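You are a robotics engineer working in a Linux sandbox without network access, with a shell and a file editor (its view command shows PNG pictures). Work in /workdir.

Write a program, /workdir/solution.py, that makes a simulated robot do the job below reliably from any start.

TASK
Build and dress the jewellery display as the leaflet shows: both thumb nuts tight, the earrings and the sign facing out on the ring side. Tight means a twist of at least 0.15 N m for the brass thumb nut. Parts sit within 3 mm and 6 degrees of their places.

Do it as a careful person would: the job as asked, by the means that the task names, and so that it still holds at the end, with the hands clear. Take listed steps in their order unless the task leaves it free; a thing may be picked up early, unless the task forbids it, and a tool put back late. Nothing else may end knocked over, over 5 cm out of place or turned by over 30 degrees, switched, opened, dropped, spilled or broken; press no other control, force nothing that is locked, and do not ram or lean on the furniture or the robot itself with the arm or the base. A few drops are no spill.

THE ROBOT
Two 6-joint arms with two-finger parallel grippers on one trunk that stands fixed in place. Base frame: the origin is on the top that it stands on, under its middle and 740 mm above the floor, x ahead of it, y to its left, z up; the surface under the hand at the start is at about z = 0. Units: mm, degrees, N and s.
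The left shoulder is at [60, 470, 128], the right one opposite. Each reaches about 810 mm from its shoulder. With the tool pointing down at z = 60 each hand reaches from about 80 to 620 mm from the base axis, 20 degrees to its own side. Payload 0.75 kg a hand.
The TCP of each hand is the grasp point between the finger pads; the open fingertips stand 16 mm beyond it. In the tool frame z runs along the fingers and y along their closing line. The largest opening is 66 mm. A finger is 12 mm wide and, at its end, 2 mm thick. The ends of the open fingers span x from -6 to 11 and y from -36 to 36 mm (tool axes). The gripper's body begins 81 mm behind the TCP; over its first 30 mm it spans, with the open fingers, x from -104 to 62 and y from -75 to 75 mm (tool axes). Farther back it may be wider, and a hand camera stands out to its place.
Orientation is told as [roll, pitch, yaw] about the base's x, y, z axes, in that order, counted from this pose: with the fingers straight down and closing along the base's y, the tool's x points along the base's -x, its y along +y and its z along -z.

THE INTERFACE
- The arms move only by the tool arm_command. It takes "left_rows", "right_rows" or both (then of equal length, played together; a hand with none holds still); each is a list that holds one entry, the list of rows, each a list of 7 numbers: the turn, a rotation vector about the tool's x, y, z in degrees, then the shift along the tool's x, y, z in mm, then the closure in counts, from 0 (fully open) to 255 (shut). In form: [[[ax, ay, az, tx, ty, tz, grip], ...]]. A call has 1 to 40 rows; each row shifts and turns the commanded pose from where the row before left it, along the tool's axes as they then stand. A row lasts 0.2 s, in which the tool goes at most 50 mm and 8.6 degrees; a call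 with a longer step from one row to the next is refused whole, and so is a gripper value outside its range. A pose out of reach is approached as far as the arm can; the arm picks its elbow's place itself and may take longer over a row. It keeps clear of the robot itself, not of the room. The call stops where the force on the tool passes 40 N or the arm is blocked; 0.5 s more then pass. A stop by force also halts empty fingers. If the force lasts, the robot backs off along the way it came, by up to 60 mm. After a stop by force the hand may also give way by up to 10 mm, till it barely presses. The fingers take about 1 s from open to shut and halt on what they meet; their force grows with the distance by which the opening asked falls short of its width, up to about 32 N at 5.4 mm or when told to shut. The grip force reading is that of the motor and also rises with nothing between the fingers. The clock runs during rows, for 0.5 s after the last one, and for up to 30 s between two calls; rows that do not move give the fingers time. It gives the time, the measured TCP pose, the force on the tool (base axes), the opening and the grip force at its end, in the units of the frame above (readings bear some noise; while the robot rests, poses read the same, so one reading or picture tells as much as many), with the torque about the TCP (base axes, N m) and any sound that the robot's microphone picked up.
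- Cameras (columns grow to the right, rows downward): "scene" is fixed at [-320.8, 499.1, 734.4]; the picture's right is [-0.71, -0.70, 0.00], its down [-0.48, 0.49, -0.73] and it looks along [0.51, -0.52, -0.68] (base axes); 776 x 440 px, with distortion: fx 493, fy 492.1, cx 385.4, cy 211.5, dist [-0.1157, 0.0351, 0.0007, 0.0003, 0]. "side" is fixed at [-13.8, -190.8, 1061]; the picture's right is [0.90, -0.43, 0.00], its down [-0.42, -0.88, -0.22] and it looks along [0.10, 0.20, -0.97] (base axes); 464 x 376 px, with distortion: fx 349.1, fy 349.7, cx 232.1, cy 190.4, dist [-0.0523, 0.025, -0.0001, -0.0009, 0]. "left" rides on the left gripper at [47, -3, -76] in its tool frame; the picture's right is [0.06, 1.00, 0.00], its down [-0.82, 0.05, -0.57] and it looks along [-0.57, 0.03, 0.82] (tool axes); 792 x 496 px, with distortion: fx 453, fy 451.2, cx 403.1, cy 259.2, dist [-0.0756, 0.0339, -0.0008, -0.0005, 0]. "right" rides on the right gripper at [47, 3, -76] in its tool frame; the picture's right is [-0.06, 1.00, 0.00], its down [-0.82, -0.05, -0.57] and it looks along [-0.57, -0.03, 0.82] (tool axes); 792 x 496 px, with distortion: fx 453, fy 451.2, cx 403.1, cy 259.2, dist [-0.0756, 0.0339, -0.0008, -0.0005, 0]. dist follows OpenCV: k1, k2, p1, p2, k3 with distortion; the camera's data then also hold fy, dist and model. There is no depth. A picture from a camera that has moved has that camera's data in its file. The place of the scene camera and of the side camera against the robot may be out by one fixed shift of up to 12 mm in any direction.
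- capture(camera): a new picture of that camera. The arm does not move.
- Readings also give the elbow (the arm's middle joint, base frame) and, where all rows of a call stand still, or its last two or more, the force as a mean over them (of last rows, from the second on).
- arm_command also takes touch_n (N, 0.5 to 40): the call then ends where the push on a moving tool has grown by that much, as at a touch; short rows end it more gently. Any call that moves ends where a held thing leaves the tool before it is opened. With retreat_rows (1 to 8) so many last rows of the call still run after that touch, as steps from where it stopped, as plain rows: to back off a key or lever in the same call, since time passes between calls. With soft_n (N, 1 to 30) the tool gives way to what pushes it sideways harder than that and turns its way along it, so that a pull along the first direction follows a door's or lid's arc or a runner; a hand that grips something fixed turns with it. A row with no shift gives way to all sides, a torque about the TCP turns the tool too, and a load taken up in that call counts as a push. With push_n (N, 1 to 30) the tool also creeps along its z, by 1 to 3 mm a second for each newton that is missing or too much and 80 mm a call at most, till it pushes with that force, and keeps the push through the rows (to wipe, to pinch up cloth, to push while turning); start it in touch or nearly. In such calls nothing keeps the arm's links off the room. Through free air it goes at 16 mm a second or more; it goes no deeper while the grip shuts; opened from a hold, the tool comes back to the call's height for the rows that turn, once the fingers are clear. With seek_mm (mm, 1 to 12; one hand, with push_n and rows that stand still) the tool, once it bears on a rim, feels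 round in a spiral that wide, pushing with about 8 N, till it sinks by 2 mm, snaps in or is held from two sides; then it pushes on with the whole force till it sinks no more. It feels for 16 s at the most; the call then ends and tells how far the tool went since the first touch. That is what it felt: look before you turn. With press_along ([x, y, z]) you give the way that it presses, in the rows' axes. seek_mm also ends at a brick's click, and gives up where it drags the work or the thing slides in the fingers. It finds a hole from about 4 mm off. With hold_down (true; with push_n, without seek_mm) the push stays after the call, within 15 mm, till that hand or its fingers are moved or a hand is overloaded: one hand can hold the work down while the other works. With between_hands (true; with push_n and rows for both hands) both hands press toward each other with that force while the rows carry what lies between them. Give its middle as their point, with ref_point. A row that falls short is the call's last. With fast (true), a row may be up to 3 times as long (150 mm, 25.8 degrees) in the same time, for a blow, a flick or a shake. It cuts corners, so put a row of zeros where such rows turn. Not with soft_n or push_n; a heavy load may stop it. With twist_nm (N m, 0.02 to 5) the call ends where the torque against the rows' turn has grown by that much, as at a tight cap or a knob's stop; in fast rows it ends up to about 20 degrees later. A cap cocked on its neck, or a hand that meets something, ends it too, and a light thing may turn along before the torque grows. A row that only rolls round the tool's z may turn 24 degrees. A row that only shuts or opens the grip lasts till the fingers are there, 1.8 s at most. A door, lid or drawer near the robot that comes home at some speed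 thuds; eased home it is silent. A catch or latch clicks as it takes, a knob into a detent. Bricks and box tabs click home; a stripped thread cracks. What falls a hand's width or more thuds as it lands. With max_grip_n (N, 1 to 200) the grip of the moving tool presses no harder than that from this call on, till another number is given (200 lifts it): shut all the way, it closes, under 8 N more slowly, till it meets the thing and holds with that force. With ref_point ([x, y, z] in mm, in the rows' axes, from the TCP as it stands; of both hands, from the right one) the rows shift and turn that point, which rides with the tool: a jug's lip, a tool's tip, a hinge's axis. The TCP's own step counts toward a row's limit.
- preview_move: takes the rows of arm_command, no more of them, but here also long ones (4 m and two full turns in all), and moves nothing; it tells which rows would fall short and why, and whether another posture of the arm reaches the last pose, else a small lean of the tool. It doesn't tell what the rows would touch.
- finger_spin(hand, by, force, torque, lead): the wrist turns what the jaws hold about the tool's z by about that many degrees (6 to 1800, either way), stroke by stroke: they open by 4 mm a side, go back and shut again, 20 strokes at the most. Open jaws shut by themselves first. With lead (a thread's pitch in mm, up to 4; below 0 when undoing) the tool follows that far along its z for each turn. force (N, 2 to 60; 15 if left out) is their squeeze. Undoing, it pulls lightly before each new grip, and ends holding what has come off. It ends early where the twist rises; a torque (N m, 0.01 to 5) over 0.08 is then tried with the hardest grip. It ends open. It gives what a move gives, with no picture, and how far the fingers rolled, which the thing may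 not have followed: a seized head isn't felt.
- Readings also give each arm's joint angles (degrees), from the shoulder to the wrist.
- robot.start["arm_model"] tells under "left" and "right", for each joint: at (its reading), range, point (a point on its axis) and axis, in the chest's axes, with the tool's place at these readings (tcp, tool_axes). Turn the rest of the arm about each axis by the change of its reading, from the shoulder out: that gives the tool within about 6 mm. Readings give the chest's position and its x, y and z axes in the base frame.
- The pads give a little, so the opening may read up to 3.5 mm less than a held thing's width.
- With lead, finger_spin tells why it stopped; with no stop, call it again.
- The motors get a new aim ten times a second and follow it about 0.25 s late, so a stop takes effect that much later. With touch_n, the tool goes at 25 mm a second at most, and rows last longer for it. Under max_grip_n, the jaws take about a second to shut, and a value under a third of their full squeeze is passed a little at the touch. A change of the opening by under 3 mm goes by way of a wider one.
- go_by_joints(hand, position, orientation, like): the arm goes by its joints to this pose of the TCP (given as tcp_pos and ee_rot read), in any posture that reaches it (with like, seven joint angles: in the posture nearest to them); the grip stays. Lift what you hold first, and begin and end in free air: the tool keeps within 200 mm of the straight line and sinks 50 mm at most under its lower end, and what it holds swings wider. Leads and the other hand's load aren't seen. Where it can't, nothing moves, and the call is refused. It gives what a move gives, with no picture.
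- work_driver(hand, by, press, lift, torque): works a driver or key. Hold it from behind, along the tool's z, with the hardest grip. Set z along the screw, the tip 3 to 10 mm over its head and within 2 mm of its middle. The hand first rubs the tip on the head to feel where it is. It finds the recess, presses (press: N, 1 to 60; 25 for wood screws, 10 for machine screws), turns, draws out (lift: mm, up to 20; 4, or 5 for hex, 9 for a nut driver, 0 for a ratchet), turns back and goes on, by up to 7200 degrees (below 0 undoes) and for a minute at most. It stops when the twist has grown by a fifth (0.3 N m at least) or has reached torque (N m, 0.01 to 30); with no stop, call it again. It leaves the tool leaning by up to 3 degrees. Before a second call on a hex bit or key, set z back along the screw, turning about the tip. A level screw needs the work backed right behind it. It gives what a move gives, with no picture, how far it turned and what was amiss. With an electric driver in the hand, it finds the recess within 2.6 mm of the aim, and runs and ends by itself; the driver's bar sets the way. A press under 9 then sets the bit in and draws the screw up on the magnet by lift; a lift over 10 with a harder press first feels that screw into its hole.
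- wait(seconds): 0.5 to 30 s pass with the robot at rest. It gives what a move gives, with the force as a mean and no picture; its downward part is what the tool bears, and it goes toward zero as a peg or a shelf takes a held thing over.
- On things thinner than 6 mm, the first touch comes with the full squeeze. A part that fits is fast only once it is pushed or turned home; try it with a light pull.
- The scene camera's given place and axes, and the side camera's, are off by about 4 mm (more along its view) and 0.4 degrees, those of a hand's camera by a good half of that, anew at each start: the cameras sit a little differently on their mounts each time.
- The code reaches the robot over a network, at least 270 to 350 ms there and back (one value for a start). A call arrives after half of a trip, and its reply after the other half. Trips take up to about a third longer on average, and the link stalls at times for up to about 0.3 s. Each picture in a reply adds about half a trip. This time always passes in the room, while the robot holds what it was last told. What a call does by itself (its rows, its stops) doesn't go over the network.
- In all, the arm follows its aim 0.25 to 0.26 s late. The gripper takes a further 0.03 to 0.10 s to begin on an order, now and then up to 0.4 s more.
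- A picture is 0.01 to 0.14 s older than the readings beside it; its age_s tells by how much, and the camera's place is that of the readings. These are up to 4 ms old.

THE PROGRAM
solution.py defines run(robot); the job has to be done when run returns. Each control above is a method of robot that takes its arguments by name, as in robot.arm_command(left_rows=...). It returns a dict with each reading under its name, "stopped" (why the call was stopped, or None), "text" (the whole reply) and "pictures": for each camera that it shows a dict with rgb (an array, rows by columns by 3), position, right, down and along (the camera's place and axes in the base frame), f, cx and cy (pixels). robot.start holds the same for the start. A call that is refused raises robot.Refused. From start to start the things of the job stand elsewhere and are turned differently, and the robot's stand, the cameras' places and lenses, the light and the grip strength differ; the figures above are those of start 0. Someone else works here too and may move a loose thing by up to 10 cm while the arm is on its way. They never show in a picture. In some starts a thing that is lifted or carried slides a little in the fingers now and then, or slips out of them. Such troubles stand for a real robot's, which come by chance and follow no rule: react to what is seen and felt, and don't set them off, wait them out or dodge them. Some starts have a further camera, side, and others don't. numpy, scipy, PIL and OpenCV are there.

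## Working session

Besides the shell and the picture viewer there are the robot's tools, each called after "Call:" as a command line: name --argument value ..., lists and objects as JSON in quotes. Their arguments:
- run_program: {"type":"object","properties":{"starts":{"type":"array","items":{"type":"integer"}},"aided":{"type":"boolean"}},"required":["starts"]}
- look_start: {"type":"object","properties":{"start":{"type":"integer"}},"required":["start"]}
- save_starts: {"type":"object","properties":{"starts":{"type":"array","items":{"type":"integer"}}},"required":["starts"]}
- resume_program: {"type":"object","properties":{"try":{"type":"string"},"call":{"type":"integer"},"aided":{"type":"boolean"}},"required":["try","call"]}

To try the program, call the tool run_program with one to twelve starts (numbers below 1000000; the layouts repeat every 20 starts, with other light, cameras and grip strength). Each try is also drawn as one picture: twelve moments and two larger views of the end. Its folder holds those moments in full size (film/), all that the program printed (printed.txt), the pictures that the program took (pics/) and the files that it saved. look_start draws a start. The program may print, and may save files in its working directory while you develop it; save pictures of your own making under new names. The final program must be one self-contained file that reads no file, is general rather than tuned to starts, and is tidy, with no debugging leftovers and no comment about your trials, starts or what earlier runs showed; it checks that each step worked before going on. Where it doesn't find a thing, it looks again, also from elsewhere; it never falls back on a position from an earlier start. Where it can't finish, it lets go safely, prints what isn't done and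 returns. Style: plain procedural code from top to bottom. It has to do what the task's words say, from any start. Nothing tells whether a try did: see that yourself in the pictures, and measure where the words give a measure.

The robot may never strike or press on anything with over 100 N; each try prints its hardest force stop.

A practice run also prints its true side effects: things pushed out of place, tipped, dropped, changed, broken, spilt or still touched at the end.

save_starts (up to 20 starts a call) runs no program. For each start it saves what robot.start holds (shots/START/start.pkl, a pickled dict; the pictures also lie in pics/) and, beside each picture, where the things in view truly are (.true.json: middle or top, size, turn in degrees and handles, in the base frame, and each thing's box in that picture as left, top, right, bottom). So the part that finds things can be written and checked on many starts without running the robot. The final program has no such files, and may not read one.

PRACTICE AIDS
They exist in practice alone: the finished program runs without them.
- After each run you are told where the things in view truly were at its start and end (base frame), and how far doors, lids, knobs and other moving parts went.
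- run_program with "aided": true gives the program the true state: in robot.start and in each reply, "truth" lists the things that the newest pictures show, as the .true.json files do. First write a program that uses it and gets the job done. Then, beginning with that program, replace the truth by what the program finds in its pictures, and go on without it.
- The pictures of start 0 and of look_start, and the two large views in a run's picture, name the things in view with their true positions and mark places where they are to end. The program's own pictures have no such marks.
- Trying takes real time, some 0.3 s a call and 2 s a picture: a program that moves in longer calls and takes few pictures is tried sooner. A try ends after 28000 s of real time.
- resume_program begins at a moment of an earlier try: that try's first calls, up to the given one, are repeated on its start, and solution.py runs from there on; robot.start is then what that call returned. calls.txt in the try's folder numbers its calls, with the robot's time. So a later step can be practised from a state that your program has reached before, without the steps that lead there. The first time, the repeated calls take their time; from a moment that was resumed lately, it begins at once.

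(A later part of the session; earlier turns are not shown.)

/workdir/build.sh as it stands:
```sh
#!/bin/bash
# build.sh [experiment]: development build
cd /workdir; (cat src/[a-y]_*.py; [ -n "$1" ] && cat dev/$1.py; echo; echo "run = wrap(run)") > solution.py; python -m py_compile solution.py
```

```bash
cd /workdir && cat src/c_vision.py src/e_look.py src/y_dev.py; cat dev/sm dev/lg
```

```text
# ---------------------------------------------------------------------------
# Pictures, and fitting shapes to them
# ---------------------------------------------------------------------------

def tint(rgb):
    logs = np.log(rgb + 4.0)
    return np.stack([logs[..., 0] - logs[..., 1], logs[..., 2] - logs[..., 1], logs[..., 1]], -1)


def table_tint(rgb):
    """The table's colour as this camera renders it: that of the bluest of the bright pixels."""
    tints = tint(cv2.resize(rgb, None, fx=0.125, fy=0.125, interpolation=cv2.INTER_AREA)).reshape(-1, 3)
    tints = tints[tints[:, 2] > np.percentile(tints[:, 2], 95) - 0.5]
    blueness = tints[:, 1] - tints[:, 0]
    tints = tints[blueness > np.percentile(blueness, 97) - 0.08]
    return np.r_[np.median(tints[:, :2], 0), np.percentile(tints[:, 2], 80)]


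def likeness(tints, colour):
    """How well tints, counted from the table's, match a colour (its number in COLOURS), from 0 to 1."""
    ranges = np.moveaxis(np.array(list(COLOURS.values()), np.float32)[colour], -1, 0)
    middle, half = (ranges[1::2] + ranges[::2]) / 2, (ranges[1::2] - ranges[::2]) / 2
    hue, saturation = np.degrees(np.arctan2(tints[..., 1], tints[..., 0])), np.hypot(tints[..., 0], tints[..., 1])
    beyond = ((np.abs(wrapped(hue - middle[0])) - half[0]) * saturation / 2.0,
              (np.abs(saturation - middle[1]) - half[1]) / 0.05, (np.abs(tints[..., 2] - middle[2]) - half[2]) / 0.2)
    return np.exp(-sum(excess.clip(min=0) ** 2 for excess in beyond))


def make_picture(data, white, pose, on=None):
    return Record(rgb=data["rgb"], white=white, pose=pose, on=on, screens=[], maps={},
                  focal=np.array([data["f"], data.get("fy", data["f"])]),
                  centre=np.array([data["cx"], data["cy"]]), dist=data.get("dist", [0] * 5))


def to_pixels(picture, points):
    """Pixels of points given in the base frame, and whether each is within the picture."""
    x, y, z = np.moveaxis(carry(inv(world(picture)), points), -1, 0)
    x, y = x / np.maximum(z, 1), y / np.maximum(z, 1)
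    k1, k2, p1, p2, _ = picture.dist
    r = np.minimum(x * x + y * y, 2)
    gain = 1 + k1 * r + k2 * r * r
    pixels = np.stack([x * gain + 2 * p1 * x * y + p2 * (r + 2 * x * x),
                       y * gain + 2 * p2 * x * y + p1 * (r + 2 * y * y)], -1) * picture.focal + picture.centre
    size = np.array(picture.rgb.shape[1::-1])
    return pixels, (z > 10) & (np.abs(pixels - size / 2) < size / 2 - 4).all(-1)


def sample(image, pixels):
    pixels = pixels.astype(np.float32)
    return cv2.remap(image, pixels[..., 0], pixels[..., 1], cv2.INTER_LINEAR, borderMode=cv2.BORDER_REPLICATE)


def hidden_by(thing, eye, points, margin):
    """Which points the thing, grown by the margin, hides from the eye."""
    into = inv(world(thing))
    eye, points = carry(into, [eye])[0], carry(into, points)
    sight = (points - eye) / norm(points - eye, axis=1, keepdims=True)
    near = norm(np.cross(sight, thing.shape.middle - eye), axis=1) < thing.shape.radius + 3
    hidden = np.zeros(len(points), bool)
    for planes in thing.shape.hulls if near.any() else ():
        at_eye = planes[:, :3] @ eye + planes[:, 3] - margin
        at_point = points[near] @ planes[:, :3].T + planes[:, 3] - margin
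        crossing = at_eye / (at_eye - at_point + 1e-9)
        enter = np.where(at_eye > 0, np.where(at_point > 0, 2, crossing), 0).max(1)
        leave = np.where((at_eye <= 0) & (at_point > 0), crossing, 1).min(1)
        hidden[near] |= enter < leave
    return hidden


def edges_in_view(thing, picture, depth=np.inf, screened=True):
    """The thing's outline, its sharp edges at least that many pixels inside it, and which points can be seen."""
    shape, pose, eye = thing.shape, world(thing), world(picture)[:3, 3]
    facing = np.einsum("nfk,nk->nf", shape.faces, carry(inv(pose), [eye]) - shape.points) > 0
    outline = facing[:, 0] != facing[:, 1]
    index = np.flatnonzero(outline | (facing[:, 0] & shape.sharp & (depth < np.inf)))
    index = index[~hidden_by(thing, eye, carry(pose, shape.probes[index]), -0.05)]
    points, outline = carry(pose, shape.points[index]), outline[index]
    pixels, seen = to_pixels(picture, points)
    along = to_pixels(picture, points + 0.1 * shape.along[index] @ pose[:3, :3].T)[0] - pixels
    outward = to_pixels(picture, points + 0.1 * shape.outward[index] @ pose[:3, :3].T)[0] - pixels
    normals = along[:, ::-1] * [1, -1] / (norm(along, axis=1, keepdims=True) + 1e-9)
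    normals *= np.where((normals * outward).sum(1) < 0, -1, 1)[:, None]
    if outline.any():
        nearest = np.flatnonzero(outline)[cdist(pixels, pixels[outline]).argmin(1)]
        seen &= outline | (np.abs(((pixels - pixels[nearest]) * normals[nearest]).sum(1)) > depth)
    for other in picture.screens if screened else ():
        if other.name != thing.name and seen.any():
            seen[seen] = ~hidden_by(other, eye, points[seen], 0.8)
    return Record(points=points, pixels=pixels, normals=normals, seen=seen, outline=outline,
                  length=(10 * norm(along, axis=1)).clip(max=20), colour=shape.colour[index])


def edge_candidates(thing, picture, reach):
    """For each edge point in sight, the likeliest steps in the picture within reach (pixels) across the edge."""
    view = edges_in_view(thing, picture, max(4, reach / 3))
    edges = Record(**{key: value[view.seen] for key, value in vars(view).items()})
    count = len(edges.points)
    edges.share = edges.length @ edges.outline / (view.length @ view.outline + 1e-6)
    edges.offsets = edges.weights = np.zeros((count, 4))
    if count == 0:
        return edges
    steps = np.arange(-reach - 3, reach + 4)
    across = edges.pixels[:, None] + steps[:, None] * edges.normals[:, None]
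    aside = (edges.normals[:, ::-1] * [1, -1])[:, None]
    image = picture.rgb.astype(np.float32)
    profile = np.mean([sample(image, across + k * aside) for k in (-1.5, -0.5, 0.5, 1.5)], 0)
    slope = norm(profile[:, 3:-1] - profile[:, 1:-3], axis=2)
    before, peak, after = slope[:, :-2], slope[:, 1:-1], slope[:, 2:]
    contrast = (peak / (0.07 * profile[:, 3:-3].mean(2) + 3)) ** 2
    tints = tint(profile) - picture.white
    own, table = likeness(tints, edges.colour[:, None]), likeness(tints, list(COLOURS).index("table"))
    change = np.maximum(own[:, :-6] * (1 - 0.6 * own[:, 6:]), 0.7 * (table[:, 6:] - table[:, :-6]))
    plausible = np.where(edges.outline[:, None], change, 1 - np.maximum(table[:, 6:], table[:, :-6]))
    weights = ((peak >= before) & (peak > after)) * contrast / (1 + contrast) * (0.15 + 0.85 * plausible)
    offsets = steps[3:-3] + 0.5 * (before - after) / np.minimum(before - 2 * peak + after, -1e-3)
    best = np.argsort(-weights, 1)[:, :4]
    edges.weights = np.take_along_axis(weights, best, 1)
    edges.offsets = np.where(edges.weights > 0, np.take_along_axis(offsets, best, 1), 0)
    return edges


def edge_rates(edges, thing, picture, free):
    """How many pixels each edge point moves across its edge for each twist component of each free node."""
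    nudged = to_pixels(picture, edges.points[:, None] + 0.01 * np.eye(3))[0]
    gradient = ((nudged - edges.pixels[:, None]) * edges.normals[:, None]).sum(2) * 100
    columns = []
    for node, _ in free:
        pose = world(node)
        local = gradient @ pose[:3, :3]
        sign = int(rides_on(thing, node)) - int(rides_on(picture, node))
        columns.append(sign * np.c_[local, np.radians(np.cross(carry(inv(pose), edges.points), local))])
    return np.hstack(columns)


def fit(things, pictures, free, reaches=(14, 7, 3)):
    """Move the free nodes, each a (node, spread of its twist), till the things' edges lie on the pictures'.

    Several guesses within the spread are refined side by side, and the one that explains most edges wins.
    """
    spread = np.concatenate([sd for _, sd in free]).astype(float)
    origins = [node.pose for node, _ in free]
    state, information = np.zeros(len(spread)), np.eye(len(spread))
    random = np.random.default_rng(0)
    for reach in reaches:
        found = [(edge_candidates(thing, picture, reach), thing, picture) for thing in things for picture in pictures]
        rates = np.vstack([edge_rates(*entry, free) for entry in found]) * spread
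        if len(rates) < 6:
            break
        offsets = np.vstack([edges.offsets for edges, _, _ in found]) + (rates @ state)[:, None]
        weights = np.vstack([edges.weights for edges, _, _ in found])
        worth = np.concatenate([edges.length.clip(max=8) / 8 * np.where(edges.outline, 1, 0.5 if reach > 3 else 0.03)
                                for edges, _, _ in found])
        scatter = random.normal(size=(40 if reach > 3 else 1, len(spread)))
        scatter *= np.minimum(1.5, 0.5 * reach / (np.sqrt((rates ** 2).mean(0)) + 1e-9))
        scatter[0] = 0
        guesses = state + scatter
        for blur in np.geomspace(max(1.2, reach / 4), 1.2 if reach > 7 else 0.7, 9):
            misses = offsets - (guesses @ rates.T)[..., None]
            belief = weights * np.exp(-0.5 * (misses / blur) ** 2)
            total = belief.sum(2) + 0.1
            pull = belief * (worth / total)[..., None] / blur ** 2
            normal = np.swapaxes(rates * pull.sum(2)[..., None], 1, 2) @ rates + np.eye(len(spread))
            guesses = np.linalg.solve(normal, ((pull * offsets).sum(2) @ rates)[..., None])[..., 0]
        best = np.argmax(np.log(total) @ worth - 0.5 * (guesses ** 2).sum(1))
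        state, information = guesses[best], normal[best]
        for (node, _), origin, twist in zip(free, origins, (state * spread).reshape(-1, 6)):
            node.pose = origin @ from_twist(twist)
    return inv(information) * np.outer(spread, spread)


def support(thing, pictures):
    """The share of the thing's outline in sight that the pictures bear out, and how much of it is in sight."""
    found = [edge_candidates(thing, picture, 3) for picture in pictures]
    borne = sum((e.weights * (np.abs(e.offsets) < 1.6)).max(1) @ (e.length * e.outline) for e in found)
    return borne / (sum(e.length @ e.outline for e in found) + 10), max(e.share for e in found)


def blind_map(picture):
    """1 where the picture shows the room, 0 where a gripper is in the way."""
    if "clear" not in picture.maps:
        size = picture.rgb.shape[1::-1]
        grid = np.stack(np.meshgrid(np.arange(4.0, size[0], 8), np.arange(4.0, size[1], 8)), -1)
        rays = cv2.undistortPoints(((grid - picture.centre) / picture.focal).reshape(-1, 1, 2), np.eye(3),
                                   np.array(picture.dist, float))[:, 0]
        points = carry(world(picture), 450 * np.c_[rays, np.ones(len(rays))])
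        hidden = np.any([hidden_by(screen, world(picture)[:3, 3], points, 0.8)
                         for screen in picture.screens if screen.kind == "gripper"], 0)
        picture.maps["clear"] = cv2.resize(np.uint8(~hidden).reshape(grid.shape[:2]), size)
    return picture.maps["clear"]


def colour_map(picture, colour):
    if colour not in picture.maps:
        tints = tint(cv2.GaussianBlur(picture.rgb.astype(np.float32), (0, 0), 0.8)) - picture.white.astype(np.float32)
        picture.maps[colour] = (255 * cv2.GaussianBlur(likeness(tints, colour), (0, 0), 0.8)).astype(np.uint8)
    return picture.maps[colour]


def contrast_scores(thing, pictures, shifts, band):
    """For each shift of the thing, how much more of its colour lies just inside its outline than just outside."""
    gained, sighted = np.zeros(len(shifts)), np.zeros(len(shifts))
    corners = carry(world(thing), thing.shape.points[::len(thing.shape.points) // 12]) + shifts[::11, None]
    for picture in pictures:
        if not to_pixels(picture, corners)[1].any():
            continue
        view = edges_in_view(thing, picture, screened=False)
        lengths = np.cumsum(view.length)
        if not view.outline.any():
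            continue
        chosen = np.searchsorted(lengths, (np.arange(40) + 0.5) / 40 * lengths[-1])
        pixels, seen = to_pixels(picture, view.points[chosen] + shifts[:, None])
        seen = seen * sample(blind_map(picture), pixels)
        step = view.normals[chosen] * band * picture.focal[0] / norm(view.points.mean(0) - world(picture)[:3, 3])
        for colour in set(view.colour[chosen]):
            own, image = view.colour[chosen] == colour, colour_map(picture, colour)
            inside, outside = (sample(image, pixels[:, own] + k * step[own]) / 255 for k in (-1, 1.3))
            gained += ((inside - outside) * seen[:, own]).sum(1) / 40
        sighted += seen.mean(1)
    return gained / (sighted + 0.2)


def sweep(thing, pictures, poses, span, step, avoid=()):
    """Put the thing where its colours match best, within the span of one of the poses; give that match."""
    line = np.arange(-(span // step), span // step + 1) * step
    shifts = np.array(list(product(line, line, [0])), float)
    results = []
    for thing.pose in poses:
        scores = contrast_scores(thing, pictures, shifts, max(1.6, 0.6 * step))
        middles = (carry(thing.pose, [thing.shape.middle]) + shifts) * [1, 1, 0.2]
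        for other in avoid:
            if norm(world(other)[:2, 3] - thing.pose[:2, 3]) < 2 * (span + other.shape.radius):
                scores[gaps_to(other, middles) < 6] = -1
        results.append((scores.max(), shift(*shifts[scores.argmax()]) @ thing.pose))
    score, thing.pose = max(results, key=lambda result: result[0])
    return score


# ---------------------------------------------------------------------------
# Looking, and calibrating the arms
# ---------------------------------------------------------------------------

TABLE_SPOTS = np.array([(x, y, 10.0) for x in range(0, 601, 25) for y in range(-500, 501, 25)
                        if np.hypot(x, y) > 70 and np.hypot(x - 60, abs(y) - 470) > 140 and np.hypot(x, y) < 650])


def look(hand):
    """A picture from the hand's camera. It rides on the hand, so it holds only till the hand moves."""
    data = JOB.robot.capture(camera=hand.name)["pictures"][hand.name]
    reading = camera_pose(data) @ inv(hand.read_mount)
    hand.skews.append(true_joints(hand, reading) - hand.joints)
    note_pose(hand, reading_at(hand, true_joints(hand, reading) - np.median(hand.skews, 0)))
    picture = make_picture(data, hand.white, hand.mount, hand)
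    picture.hand, picture.reading = hand, reading
    picture.screens = JOB.things + hand.body + other_hand(hand).body
    return picture


def keep(picture):
    """Fix a picture, and the grippers that it shows, where they are now."""
    picture.screens = [make_thing(s.name, s.kind, world(s), None, s.shape) if s.kind == "gripper" else s
                       for s in picture.screens]
    attach(picture, None)
    return picture


def imagined_picture(hand, joints):
    """The camera as it would stand in that posture, with the fingers open."""
    tool = Record(pose=tool_pose(hand, joints), on=None)
    picture = make_picture(hand.lens, hand.white, hand.mount, tool)
    picture.screens = [make_thing(f.name, f.kind, shift(y=f.on.side * FULL_OPENING / 2), tool, f.shape)
                       for f in hand.body[:4]]
    return picture


def viewpoints(hand, targets, distances, leans, count=400, beside=(), floor=0.0):
    """Random postures, clear of everything, from which the camera looks at one of the targets."""
    uniform = JOB.random.uniform
    cameras = (shift(*JOB.random.choice(targets, count).T) @ turn(Z, uniform(0, 360, count))
               @ turn(Y, 180 + uniform(*leans, count)) @ turn(Z, uniform(0, 360, count))
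               @ shift(z=-uniform(*distances, count)) @ turn(X, -7))
    joints = arm_joints(hand, cameras @ inv(hand.mount))
    joints = joints[(joint_margin(joints) > 3) & (np.abs(joints[:, 3]) < 65) & (joints[:, 4] > 30)]
    return joints[clearance(hand, joints, FULL_OPENING, beside=beside, floor=floor) > 18]


def effort(hand, joints):
    """About how many seconds the way to each posture takes."""
    return np.abs((joints - hand.joints) / JOINT_RATES).max(-1)


def rest_posture(hand):
    return np.array([-5 * hand.side, -15, 85, 0, 100, 0.0])


def stand_back(hand):
    """Take a hand to its place of rest; if the other is in its way and free, that one goes first."""
    if effort(hand, rest_posture(hand)) > 0.2:
        try:
            travel(hand, rest_posture(hand))
        except Trouble:
            if other_hand(hand).held:
                raise
            travel(other_hand(hand), rest_posture(other_hand(hand)))
            travel(hand, rest_posture(hand))


def fit_mount(hand, pictures):
    """Find where the camera sits on the hand from the fingers that it sees."""
    camera = Record(pose=hand.read_mount, on=hand)
    views = [make_picture(dict(hand.lens, rgb=picture.rgb), hand.white, np.eye(4), camera) for picture in pictures]
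    for view in views:
        view.screens = [make_thing("knuckle", f.kind, f.pose, f.on, f.shape) for f in hand.body[1:4:2]]
    covariance = fit(hand.body[0:4:2], views, [(camera, [1.5, 1.5, 3, 0.25, 0.25, 0.25])], (24, 10, 4, 3))
    hand.mount = hand.finger_mount = camera.pose
    hand.mount_weight = inv(np.linalg.cholesky(covariance + np.diag([0.25, 0.25, 0.3, 0.01, 0.01, 0.05]) ** 2))


def sight_base(base, picture, reaches):
    """The base's pose in a picture's own frame, with its weights; None if the picture doesn't bear it out."""
    seen = make_thing(base.name, base.kind, base.pose)
    covariance = fit([seen], [picture], [(seen, [10, 10, 10, 2, 2, 2])], reaches)
    borne, share = support(seen, [picture])
    log("sight", picture.hand.name, borne, share, to_twist(inv(base.pose) @ seen.pose))
    if borne < 0.75 or share < 0.35:
        return None
    noise = np.diag([0.25, 0.25, 0.25, 0.05, 0.05, 0.05]) ** 2
    return Record(hand=picture.hand, reading=picture.reading, pose=inv(world(picture)) @ seen.pose,
                  weight=inv(np.linalg.cholesky(2 * covariance + noise)))


def adjust_arms(base, sightings):
    """Find the joints' zero errors, the cameras' mounts and the places of arms and base that explain all sightings."""
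    def unpack(values):
        return shift(*values[:2]) @ turn(Z, values[2]), [np.split(arm, [6, 9]) for arm in np.split(values[3:], 2)]

    def misfit(values):
        pose, arms = unpack(values)
        terms = []
        for hand, (offsets, stand, mount) in zip(JOB.hands, arms):
            terms += [offsets / [1.5, 0.6, 0.6, 4, 4, 4], stand / [9, 9, 2], hand.mount_weight @ mount]
            own = [s for s in sightings if s.hand is hand]
            if own:
                joints = arm_joints(hand, shift(*stand) @ np.array([s.reading for s in own]), 0)
                tools = tool_pose(hand, joints - np.median(hand.skews, 0) + offsets)
                cameras = tools @ hand.finger_mount @ from_twist(mount)
                terms += [s.weight @ to_twist(inv(camera @ s.pose) @ pose) for s, camera in zip(own, cameras)]
        return np.concatenate(terms)

    guess = np.r_[base.pose[:2, 3], heading(base.pose), *(np.r_[h.offsets, h.stand, np.zeros(6)] for h in JOB.hands)]
    guess = least_squares(misfit, guess, method="lm", xtol=1e-5).x
    result = least_squares(misfit, guess, loss="cauchy", f_scale=3, max_nfev=10)
    base.pose, arms = unpack(result.x)
    log("adjust", result.x, np.sqrt(np.mean(result.fun ** 2)))
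    for hand, (offsets, stand, mount) in zip(JOB.hands, arms):
        hand.offsets, hand.stand, hand.mount = offsets, stand, hand.finger_mount @ from_twist(mount)
        note_pose(hand, hand.reading)
        note_aim(hand, hand.aim)


def spot_base(picture):
    """Search one picture for the base, whichever way round it lies."""
    base = make_thing("base", "base", None)
    middles = [shift(x, y) for x in (260, 460) for y in (-100, 100)]
    sweep(base, [picture], [at @ turn(Z, angle) for at in middles for angle in range(-180, 0, 10)], 100, 10)
    sweep(base, [picture], [base.pose @ turn(Z, angle) for angle in range(-8, 9, 2)], 16, 4)
    ways = [make_thing(base.name, base.kind, base.pose @ turn(Z, angle)) for angle in (0, 180)]
    scores = []
    for way in ways:
        fit([way], [picture], [(way, [8, 8, 20, 4, 4, 2])], (36, 24, 12, 5, 3))
        edges = edge_candidates(way, picture, 3)
        scores.append(((edges.weights * (np.abs(edges.offsets) < 1.6)).max(1) - 0.15).sum())
    log("spot", scores, to_twist(base.pose))
    return ways[np.argmax(scores)]


def calibrate(base):
    """Look at the base from many postures of each arm and learn from that where the hands truly are."""
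    for hand in JOB.hands:
        fit_mount(hand, [Record(rgb=hand.lens["rgb"])])
    sightings = []
    for hand in JOB.hands:
        stand_back(other_hand(hand))
        beside, pictures, done = [other_hand(hand).joints], [], []
        while len(done) < 8 and len(pictures) < 16:
            if done:
                postures = viewpoints(hand, [base.pose[:3, 3] + [0, 0, 20]], (250, 330), (5, 45), 1500, beside, 137)
                novelty = cdist(postures * [1, 2, 1, 2, 2, 0.7], np.array(done) * [1, 2, 1, 2, 2, 0.7]).min(1)
                travel(hand, postures[np.argmax(novelty - 6 * effort(hand, postures))])
            else:
                target = base.pose[:3, 3] + JOB.random.normal(0, [50, 50, 0]) * bool(pictures)
                postures = viewpoints(hand, [target], (380, 430), (15, 35), 1500, beside, 162)
                travel(hand, postures[np.argmin(effort(hand, postures))])
            pictures.append(look(hand))
            sighting = done and sight_base(base, pictures[-1], (45, 20, 8, 3))
            if not sighting:
                guess = spot_base(pictures[-1])
                if sightings and abs(wrapped(heading(guess.pose) - heading(base.pose))) > 90:
                    guess.pose = guess.pose @ turn(Z, 180)
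                sighting = sight_base(guess, pictures[-1], (3, 3))
                if sighting and not sightings:
                    base.pose = guess.pose
            if sighting:
                sightings.append(sighting)
                done.append(hand.joints)
                adjust_arms(base, sightings)
        if len(done) < 5:
            raise Trouble("the %s camera doesn't find the base" % hand.name)
        fit_mount(hand, pictures)
        adjust_arms(base, sightings)


def survey(spots, times, distances=(300, 400)):
    """Pictures that together show each spot that many times."""
    views = []
    for hand in JOB.hands:
        clear = blind_map(imagined_picture(hand, hand.joints))
        clear = cv2.erode(clear, np.ones((41, 41), np.uint8), borderValue=0)
        for joints in viewpoints(hand, spots, distances, (0, 35), 1500, [rest_posture(other_hand(hand))], 162)[:300]:
            camera = imagined_picture(hand, joints)
            pixels, seen = to_pixels(camera, spots)
            sight = world(camera)[:3, 3] - spots
            slant = norm(sight[:, :2], axis=1) / sight[:, 2]       # from straight above, glare hides the colours
            seen &= (sample(clear, pixels[None])[0] > 0) & (norm(sight, axis=1) < 480) & (slant > 0.25) & (slant < 1.1)
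            views.append(Record(name=len(views), hand=hand, joints=joints, seen=seen))
    wanted, chosen = np.full(len(spots), times), []
    while views and len(chosen) < 9 * times:
        view = max(views, key=lambda v: v.seen @ wanted ** 2 * (1 - abs(v.joints[5]) / 900))
        if view.seen @ wanted ** 2 <= len(spots) // 150 * times:
            break
        chosen.append(view)
        views.remove(view)
        wanted = (wanted - view.seen).clip(min=0)
    log("survey", len(chosen), np.bincount(wanted))
    pictures = []
    for hand in sorted(JOB.hands, key=lambda h: -effort(h, rest_posture(h))):
        own = [view for view in chosen if view.hand is hand]
        while own:
            view = min(own, key=lambda v: effort(hand, v.joints))
            own.remove(view)
            stand_back(other_hand(hand))
            hand.closure = 0
            travel(hand, view.joints)
            pictures.append(keep(look(hand)))
    return pictures


def set_up(robot):
    JOB.robot, JOB.random = robot, np.random.default_rng(1)
    JOB.hands = [make_hand("left", 1, robot.start), make_hand("right", -1, robot.start)]
    JOB.things = [make_thing("pole", "pole", np.eye(4))]
    JOB.things += [make_thing(h.name + " foot", "arm foot", shift(*h.shoulder[:2])) for h in JOB.hands]
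    for hand in JOB.hands:                      # a move to a given pose makes the commanded pose known
        place = [float(value) for value in robot.start[hand.name + "_tcp_pos"] + np.array([0, 20 * hand.side, 20])]
        note_readings(robot.go_by_joints(hand=hand.name, position=place, orientation=[0, 0, 0]))
        note_aim(hand, shift(*place) @ DOWN)


import pickle, time, traceback, io
np.set_printoptions(suppress=True, linewidth=250, precision=2)
DEV = Record(file=None, clock=0, pics={}, npic=0, ncall=0, nsnap=0, truth=None, quiet=False, keep=[])
def log(*a):
    s = "%6.1f c%d p%d " % (DEV.clock, DEV.ncall, DEV.npic) + " ".join("%.2f" % v if isinstance(v, (float, np.floating)) else str(np.array(v) if isinstance(v, (list, tuple)) else v) for v in a)
    if DEV.file: DEV.file.write(s + "\n"); DEV.file.flush()
    elif not DEV.quiet: print(s)
class Saver(pickle.Pickler):
    def persistent_id(self, o):
        if isinstance(o, Proxy): return ("robot", 0)
        if isinstance(o, np.ndarray) and o.ndim >= 2 and o.dtype == np.uint8:
            return ("rgb", DEV.pics.get(o[::40, ::40].tobytes(), None)) if o.ndim == 3 else ("map", 0)
        if isinstance(o, Record) and hasattr(o, "hulls"):
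            for k, v in SHAPES.items():
                if v is o: return ("shape", k)
def snapshot(tag, *extra):
    if DEV.file:
        DEV.nsnap += 1
        with open("snap%03d.pkl" % DEV.nsnap, "wb") as f: Saver(f).dump((JOB, extra))
        log("SNAP", DEV.nsnap, tag)
class Proxy:
    def __init__(self, robot):
        self.r, self.start, self.Refused = robot, robot.start, robot.Refused
        for c, p in robot.start.get("pictures", {}).items(): DEV.pics[p["rgb"][::40, ::40].tobytes()] = c
        self.known = {}; self.f = open("trace.txt", "w"); self.g = open("replies.pkl", "wb")
        pickle.dump(("start", {k: v for k, v in robot.start.items() if k != "pictures"}), self.g)
    def __getattr__(self, name):
        def call(**kw):
            r = getattr(self.r, name)(**kw)
            DEV.ncall += 1
            DEV.clock = r.get("clock", DEV.clock)
            DEV.truth = r.get("truth", DEV.truth)
            DEV.reply = r
            pickle.dump((name, dict({k: v for k, v in r.items() if k != "pictures"}, kw=kw)), self.g); self.g.flush()
            for c, p in r.get("pictures", {}).items():
                DEV.pics[p["rgb"][::40, ::40].tobytes()] = DEV.npic; DEV.npic += 1
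            h = "left" if "left_rows" in kw else "right" if "right_rows" in kw else kw.get("hand")
            odd = [l for l in r["text"].split("\n") if not l.startswith(("clock", "left_", "right_", "chest", "left joints", "right joints"))]
            self.f.write("%d %.1f %s %s %s %s\n" % (DEV.ncall, DEV.clock, name, {k: len(v[0]) if "_rows" in k and k != "retreat_rows" else v for k, v in kw.items()},
                [r.get(h + k) for k in ("_tcp_pos", "_ee_rot", "_wrist_force", "_wrist_torque", "_width", "_gripper_force")] if h else "", odd if h else "")); self.f.flush()
            for t in r.get("truth") or []:
                c = np.array(t["centre"]); K = self.known.setdefault(t["name"], [])
                if DEV.ncall > 90 and min([norm(c - k) for k in K] + [99]) > 5 and min(norm(c - r.get(hd.name + "_tcp_pos", hd.pose[:3, 3])) for hd in JOB.hands) > 70: log("MOVED", t["name"], c, t["yaw"], t["tilt"])
                if min([norm(c - k) for k in K] + [99]) > 2: K.append(c)
            if h and odd: log("NOTE", name, h, " | ".join(odd)[:400])
            return r
        return call
def restore(robot, blob):
    import base64, zlib
    class U(pickle.Unpickler):
        def persistent_load(self, k):
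            if k[0] == "shape": return SHAPES[k[1]]
            if k[0] == "rgb": return np.zeros((496, 792, 3), np.uint8)
    vars(JOB).update(vars(U(io.BytesIO(zlib.decompress(base64.b64decode(blob)))).load()[0]))
    JOB.robot = robot
    for h in JOB.hands: note_pose(h, h.reading)
def log_truth(part):
    T = [t for t in DEV.truth or [] if isinstance(t, dict)]
    B = [t for t in T if t["name"] == "display base"]
    if B:
        B = shift(*B[0]["centre"][:2]) @ turn(Z, B[0]["yaw"])
        for t in T:
            c = carry(inv(B), [t["centre"]])[0]
            if part.kind in t["name"] and abs(c[0]) < 140 and abs(c[1]) < 65:
                log("TRUTH", t["name"], c, wrapped(t["yaw"] - heading(B)), {k: v for k, v in t.items() if k not in ("name", "centre", "size", "yaw", "box")})
def wrap(fn):
    def run(robot):
        DEV.file = open("log.txt", "w")
        try: fn(Proxy(robot))
        except Exception: log(traceback.format_exc()); print(traceback.format_exc()[-200:]); snapshot("crash")
        log("END cpu", time.process_time())
    return run
#!/bin/bash
for r in /workdir/runs/$1*; do echo -n "== ${r##*/} "; /workdir/dev/lg ${r##*/} | grep -E 'PLAN|seen|TROUBLE' | awk '{ if ($4=="PLAN") printf "| %s %s ", $1,substr($5,1,4); else if ($4=="seen") printf "(%.0f)", $7; else printf " TROUBLE " }'; echo; done
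#!/bin/bash
# lg RUN [from-pattern] : compact log
f=/workdir/runs/$1/log.txt
sed -n "/${2:-SNAP 1 found}/,\$p" $f | grep -v 'SNAP.*measure' | sed -E 's/ +/ /g; s/\[ /[/g; s/ \]/]/g; s/(^|[^0-9])0\./\1./g; s/^ ?([0-9]+)\.[0-9] /\1 /'
```

```bash
cd /workdir && ./build.sh && ls runs | tail -5 && df -h . | tail -1 && nproc
```

```text
018_start2
018_start4
018_start5
018_start7
018_start8
/dev/vda        252G  4.8G   77G   6% /
2
```

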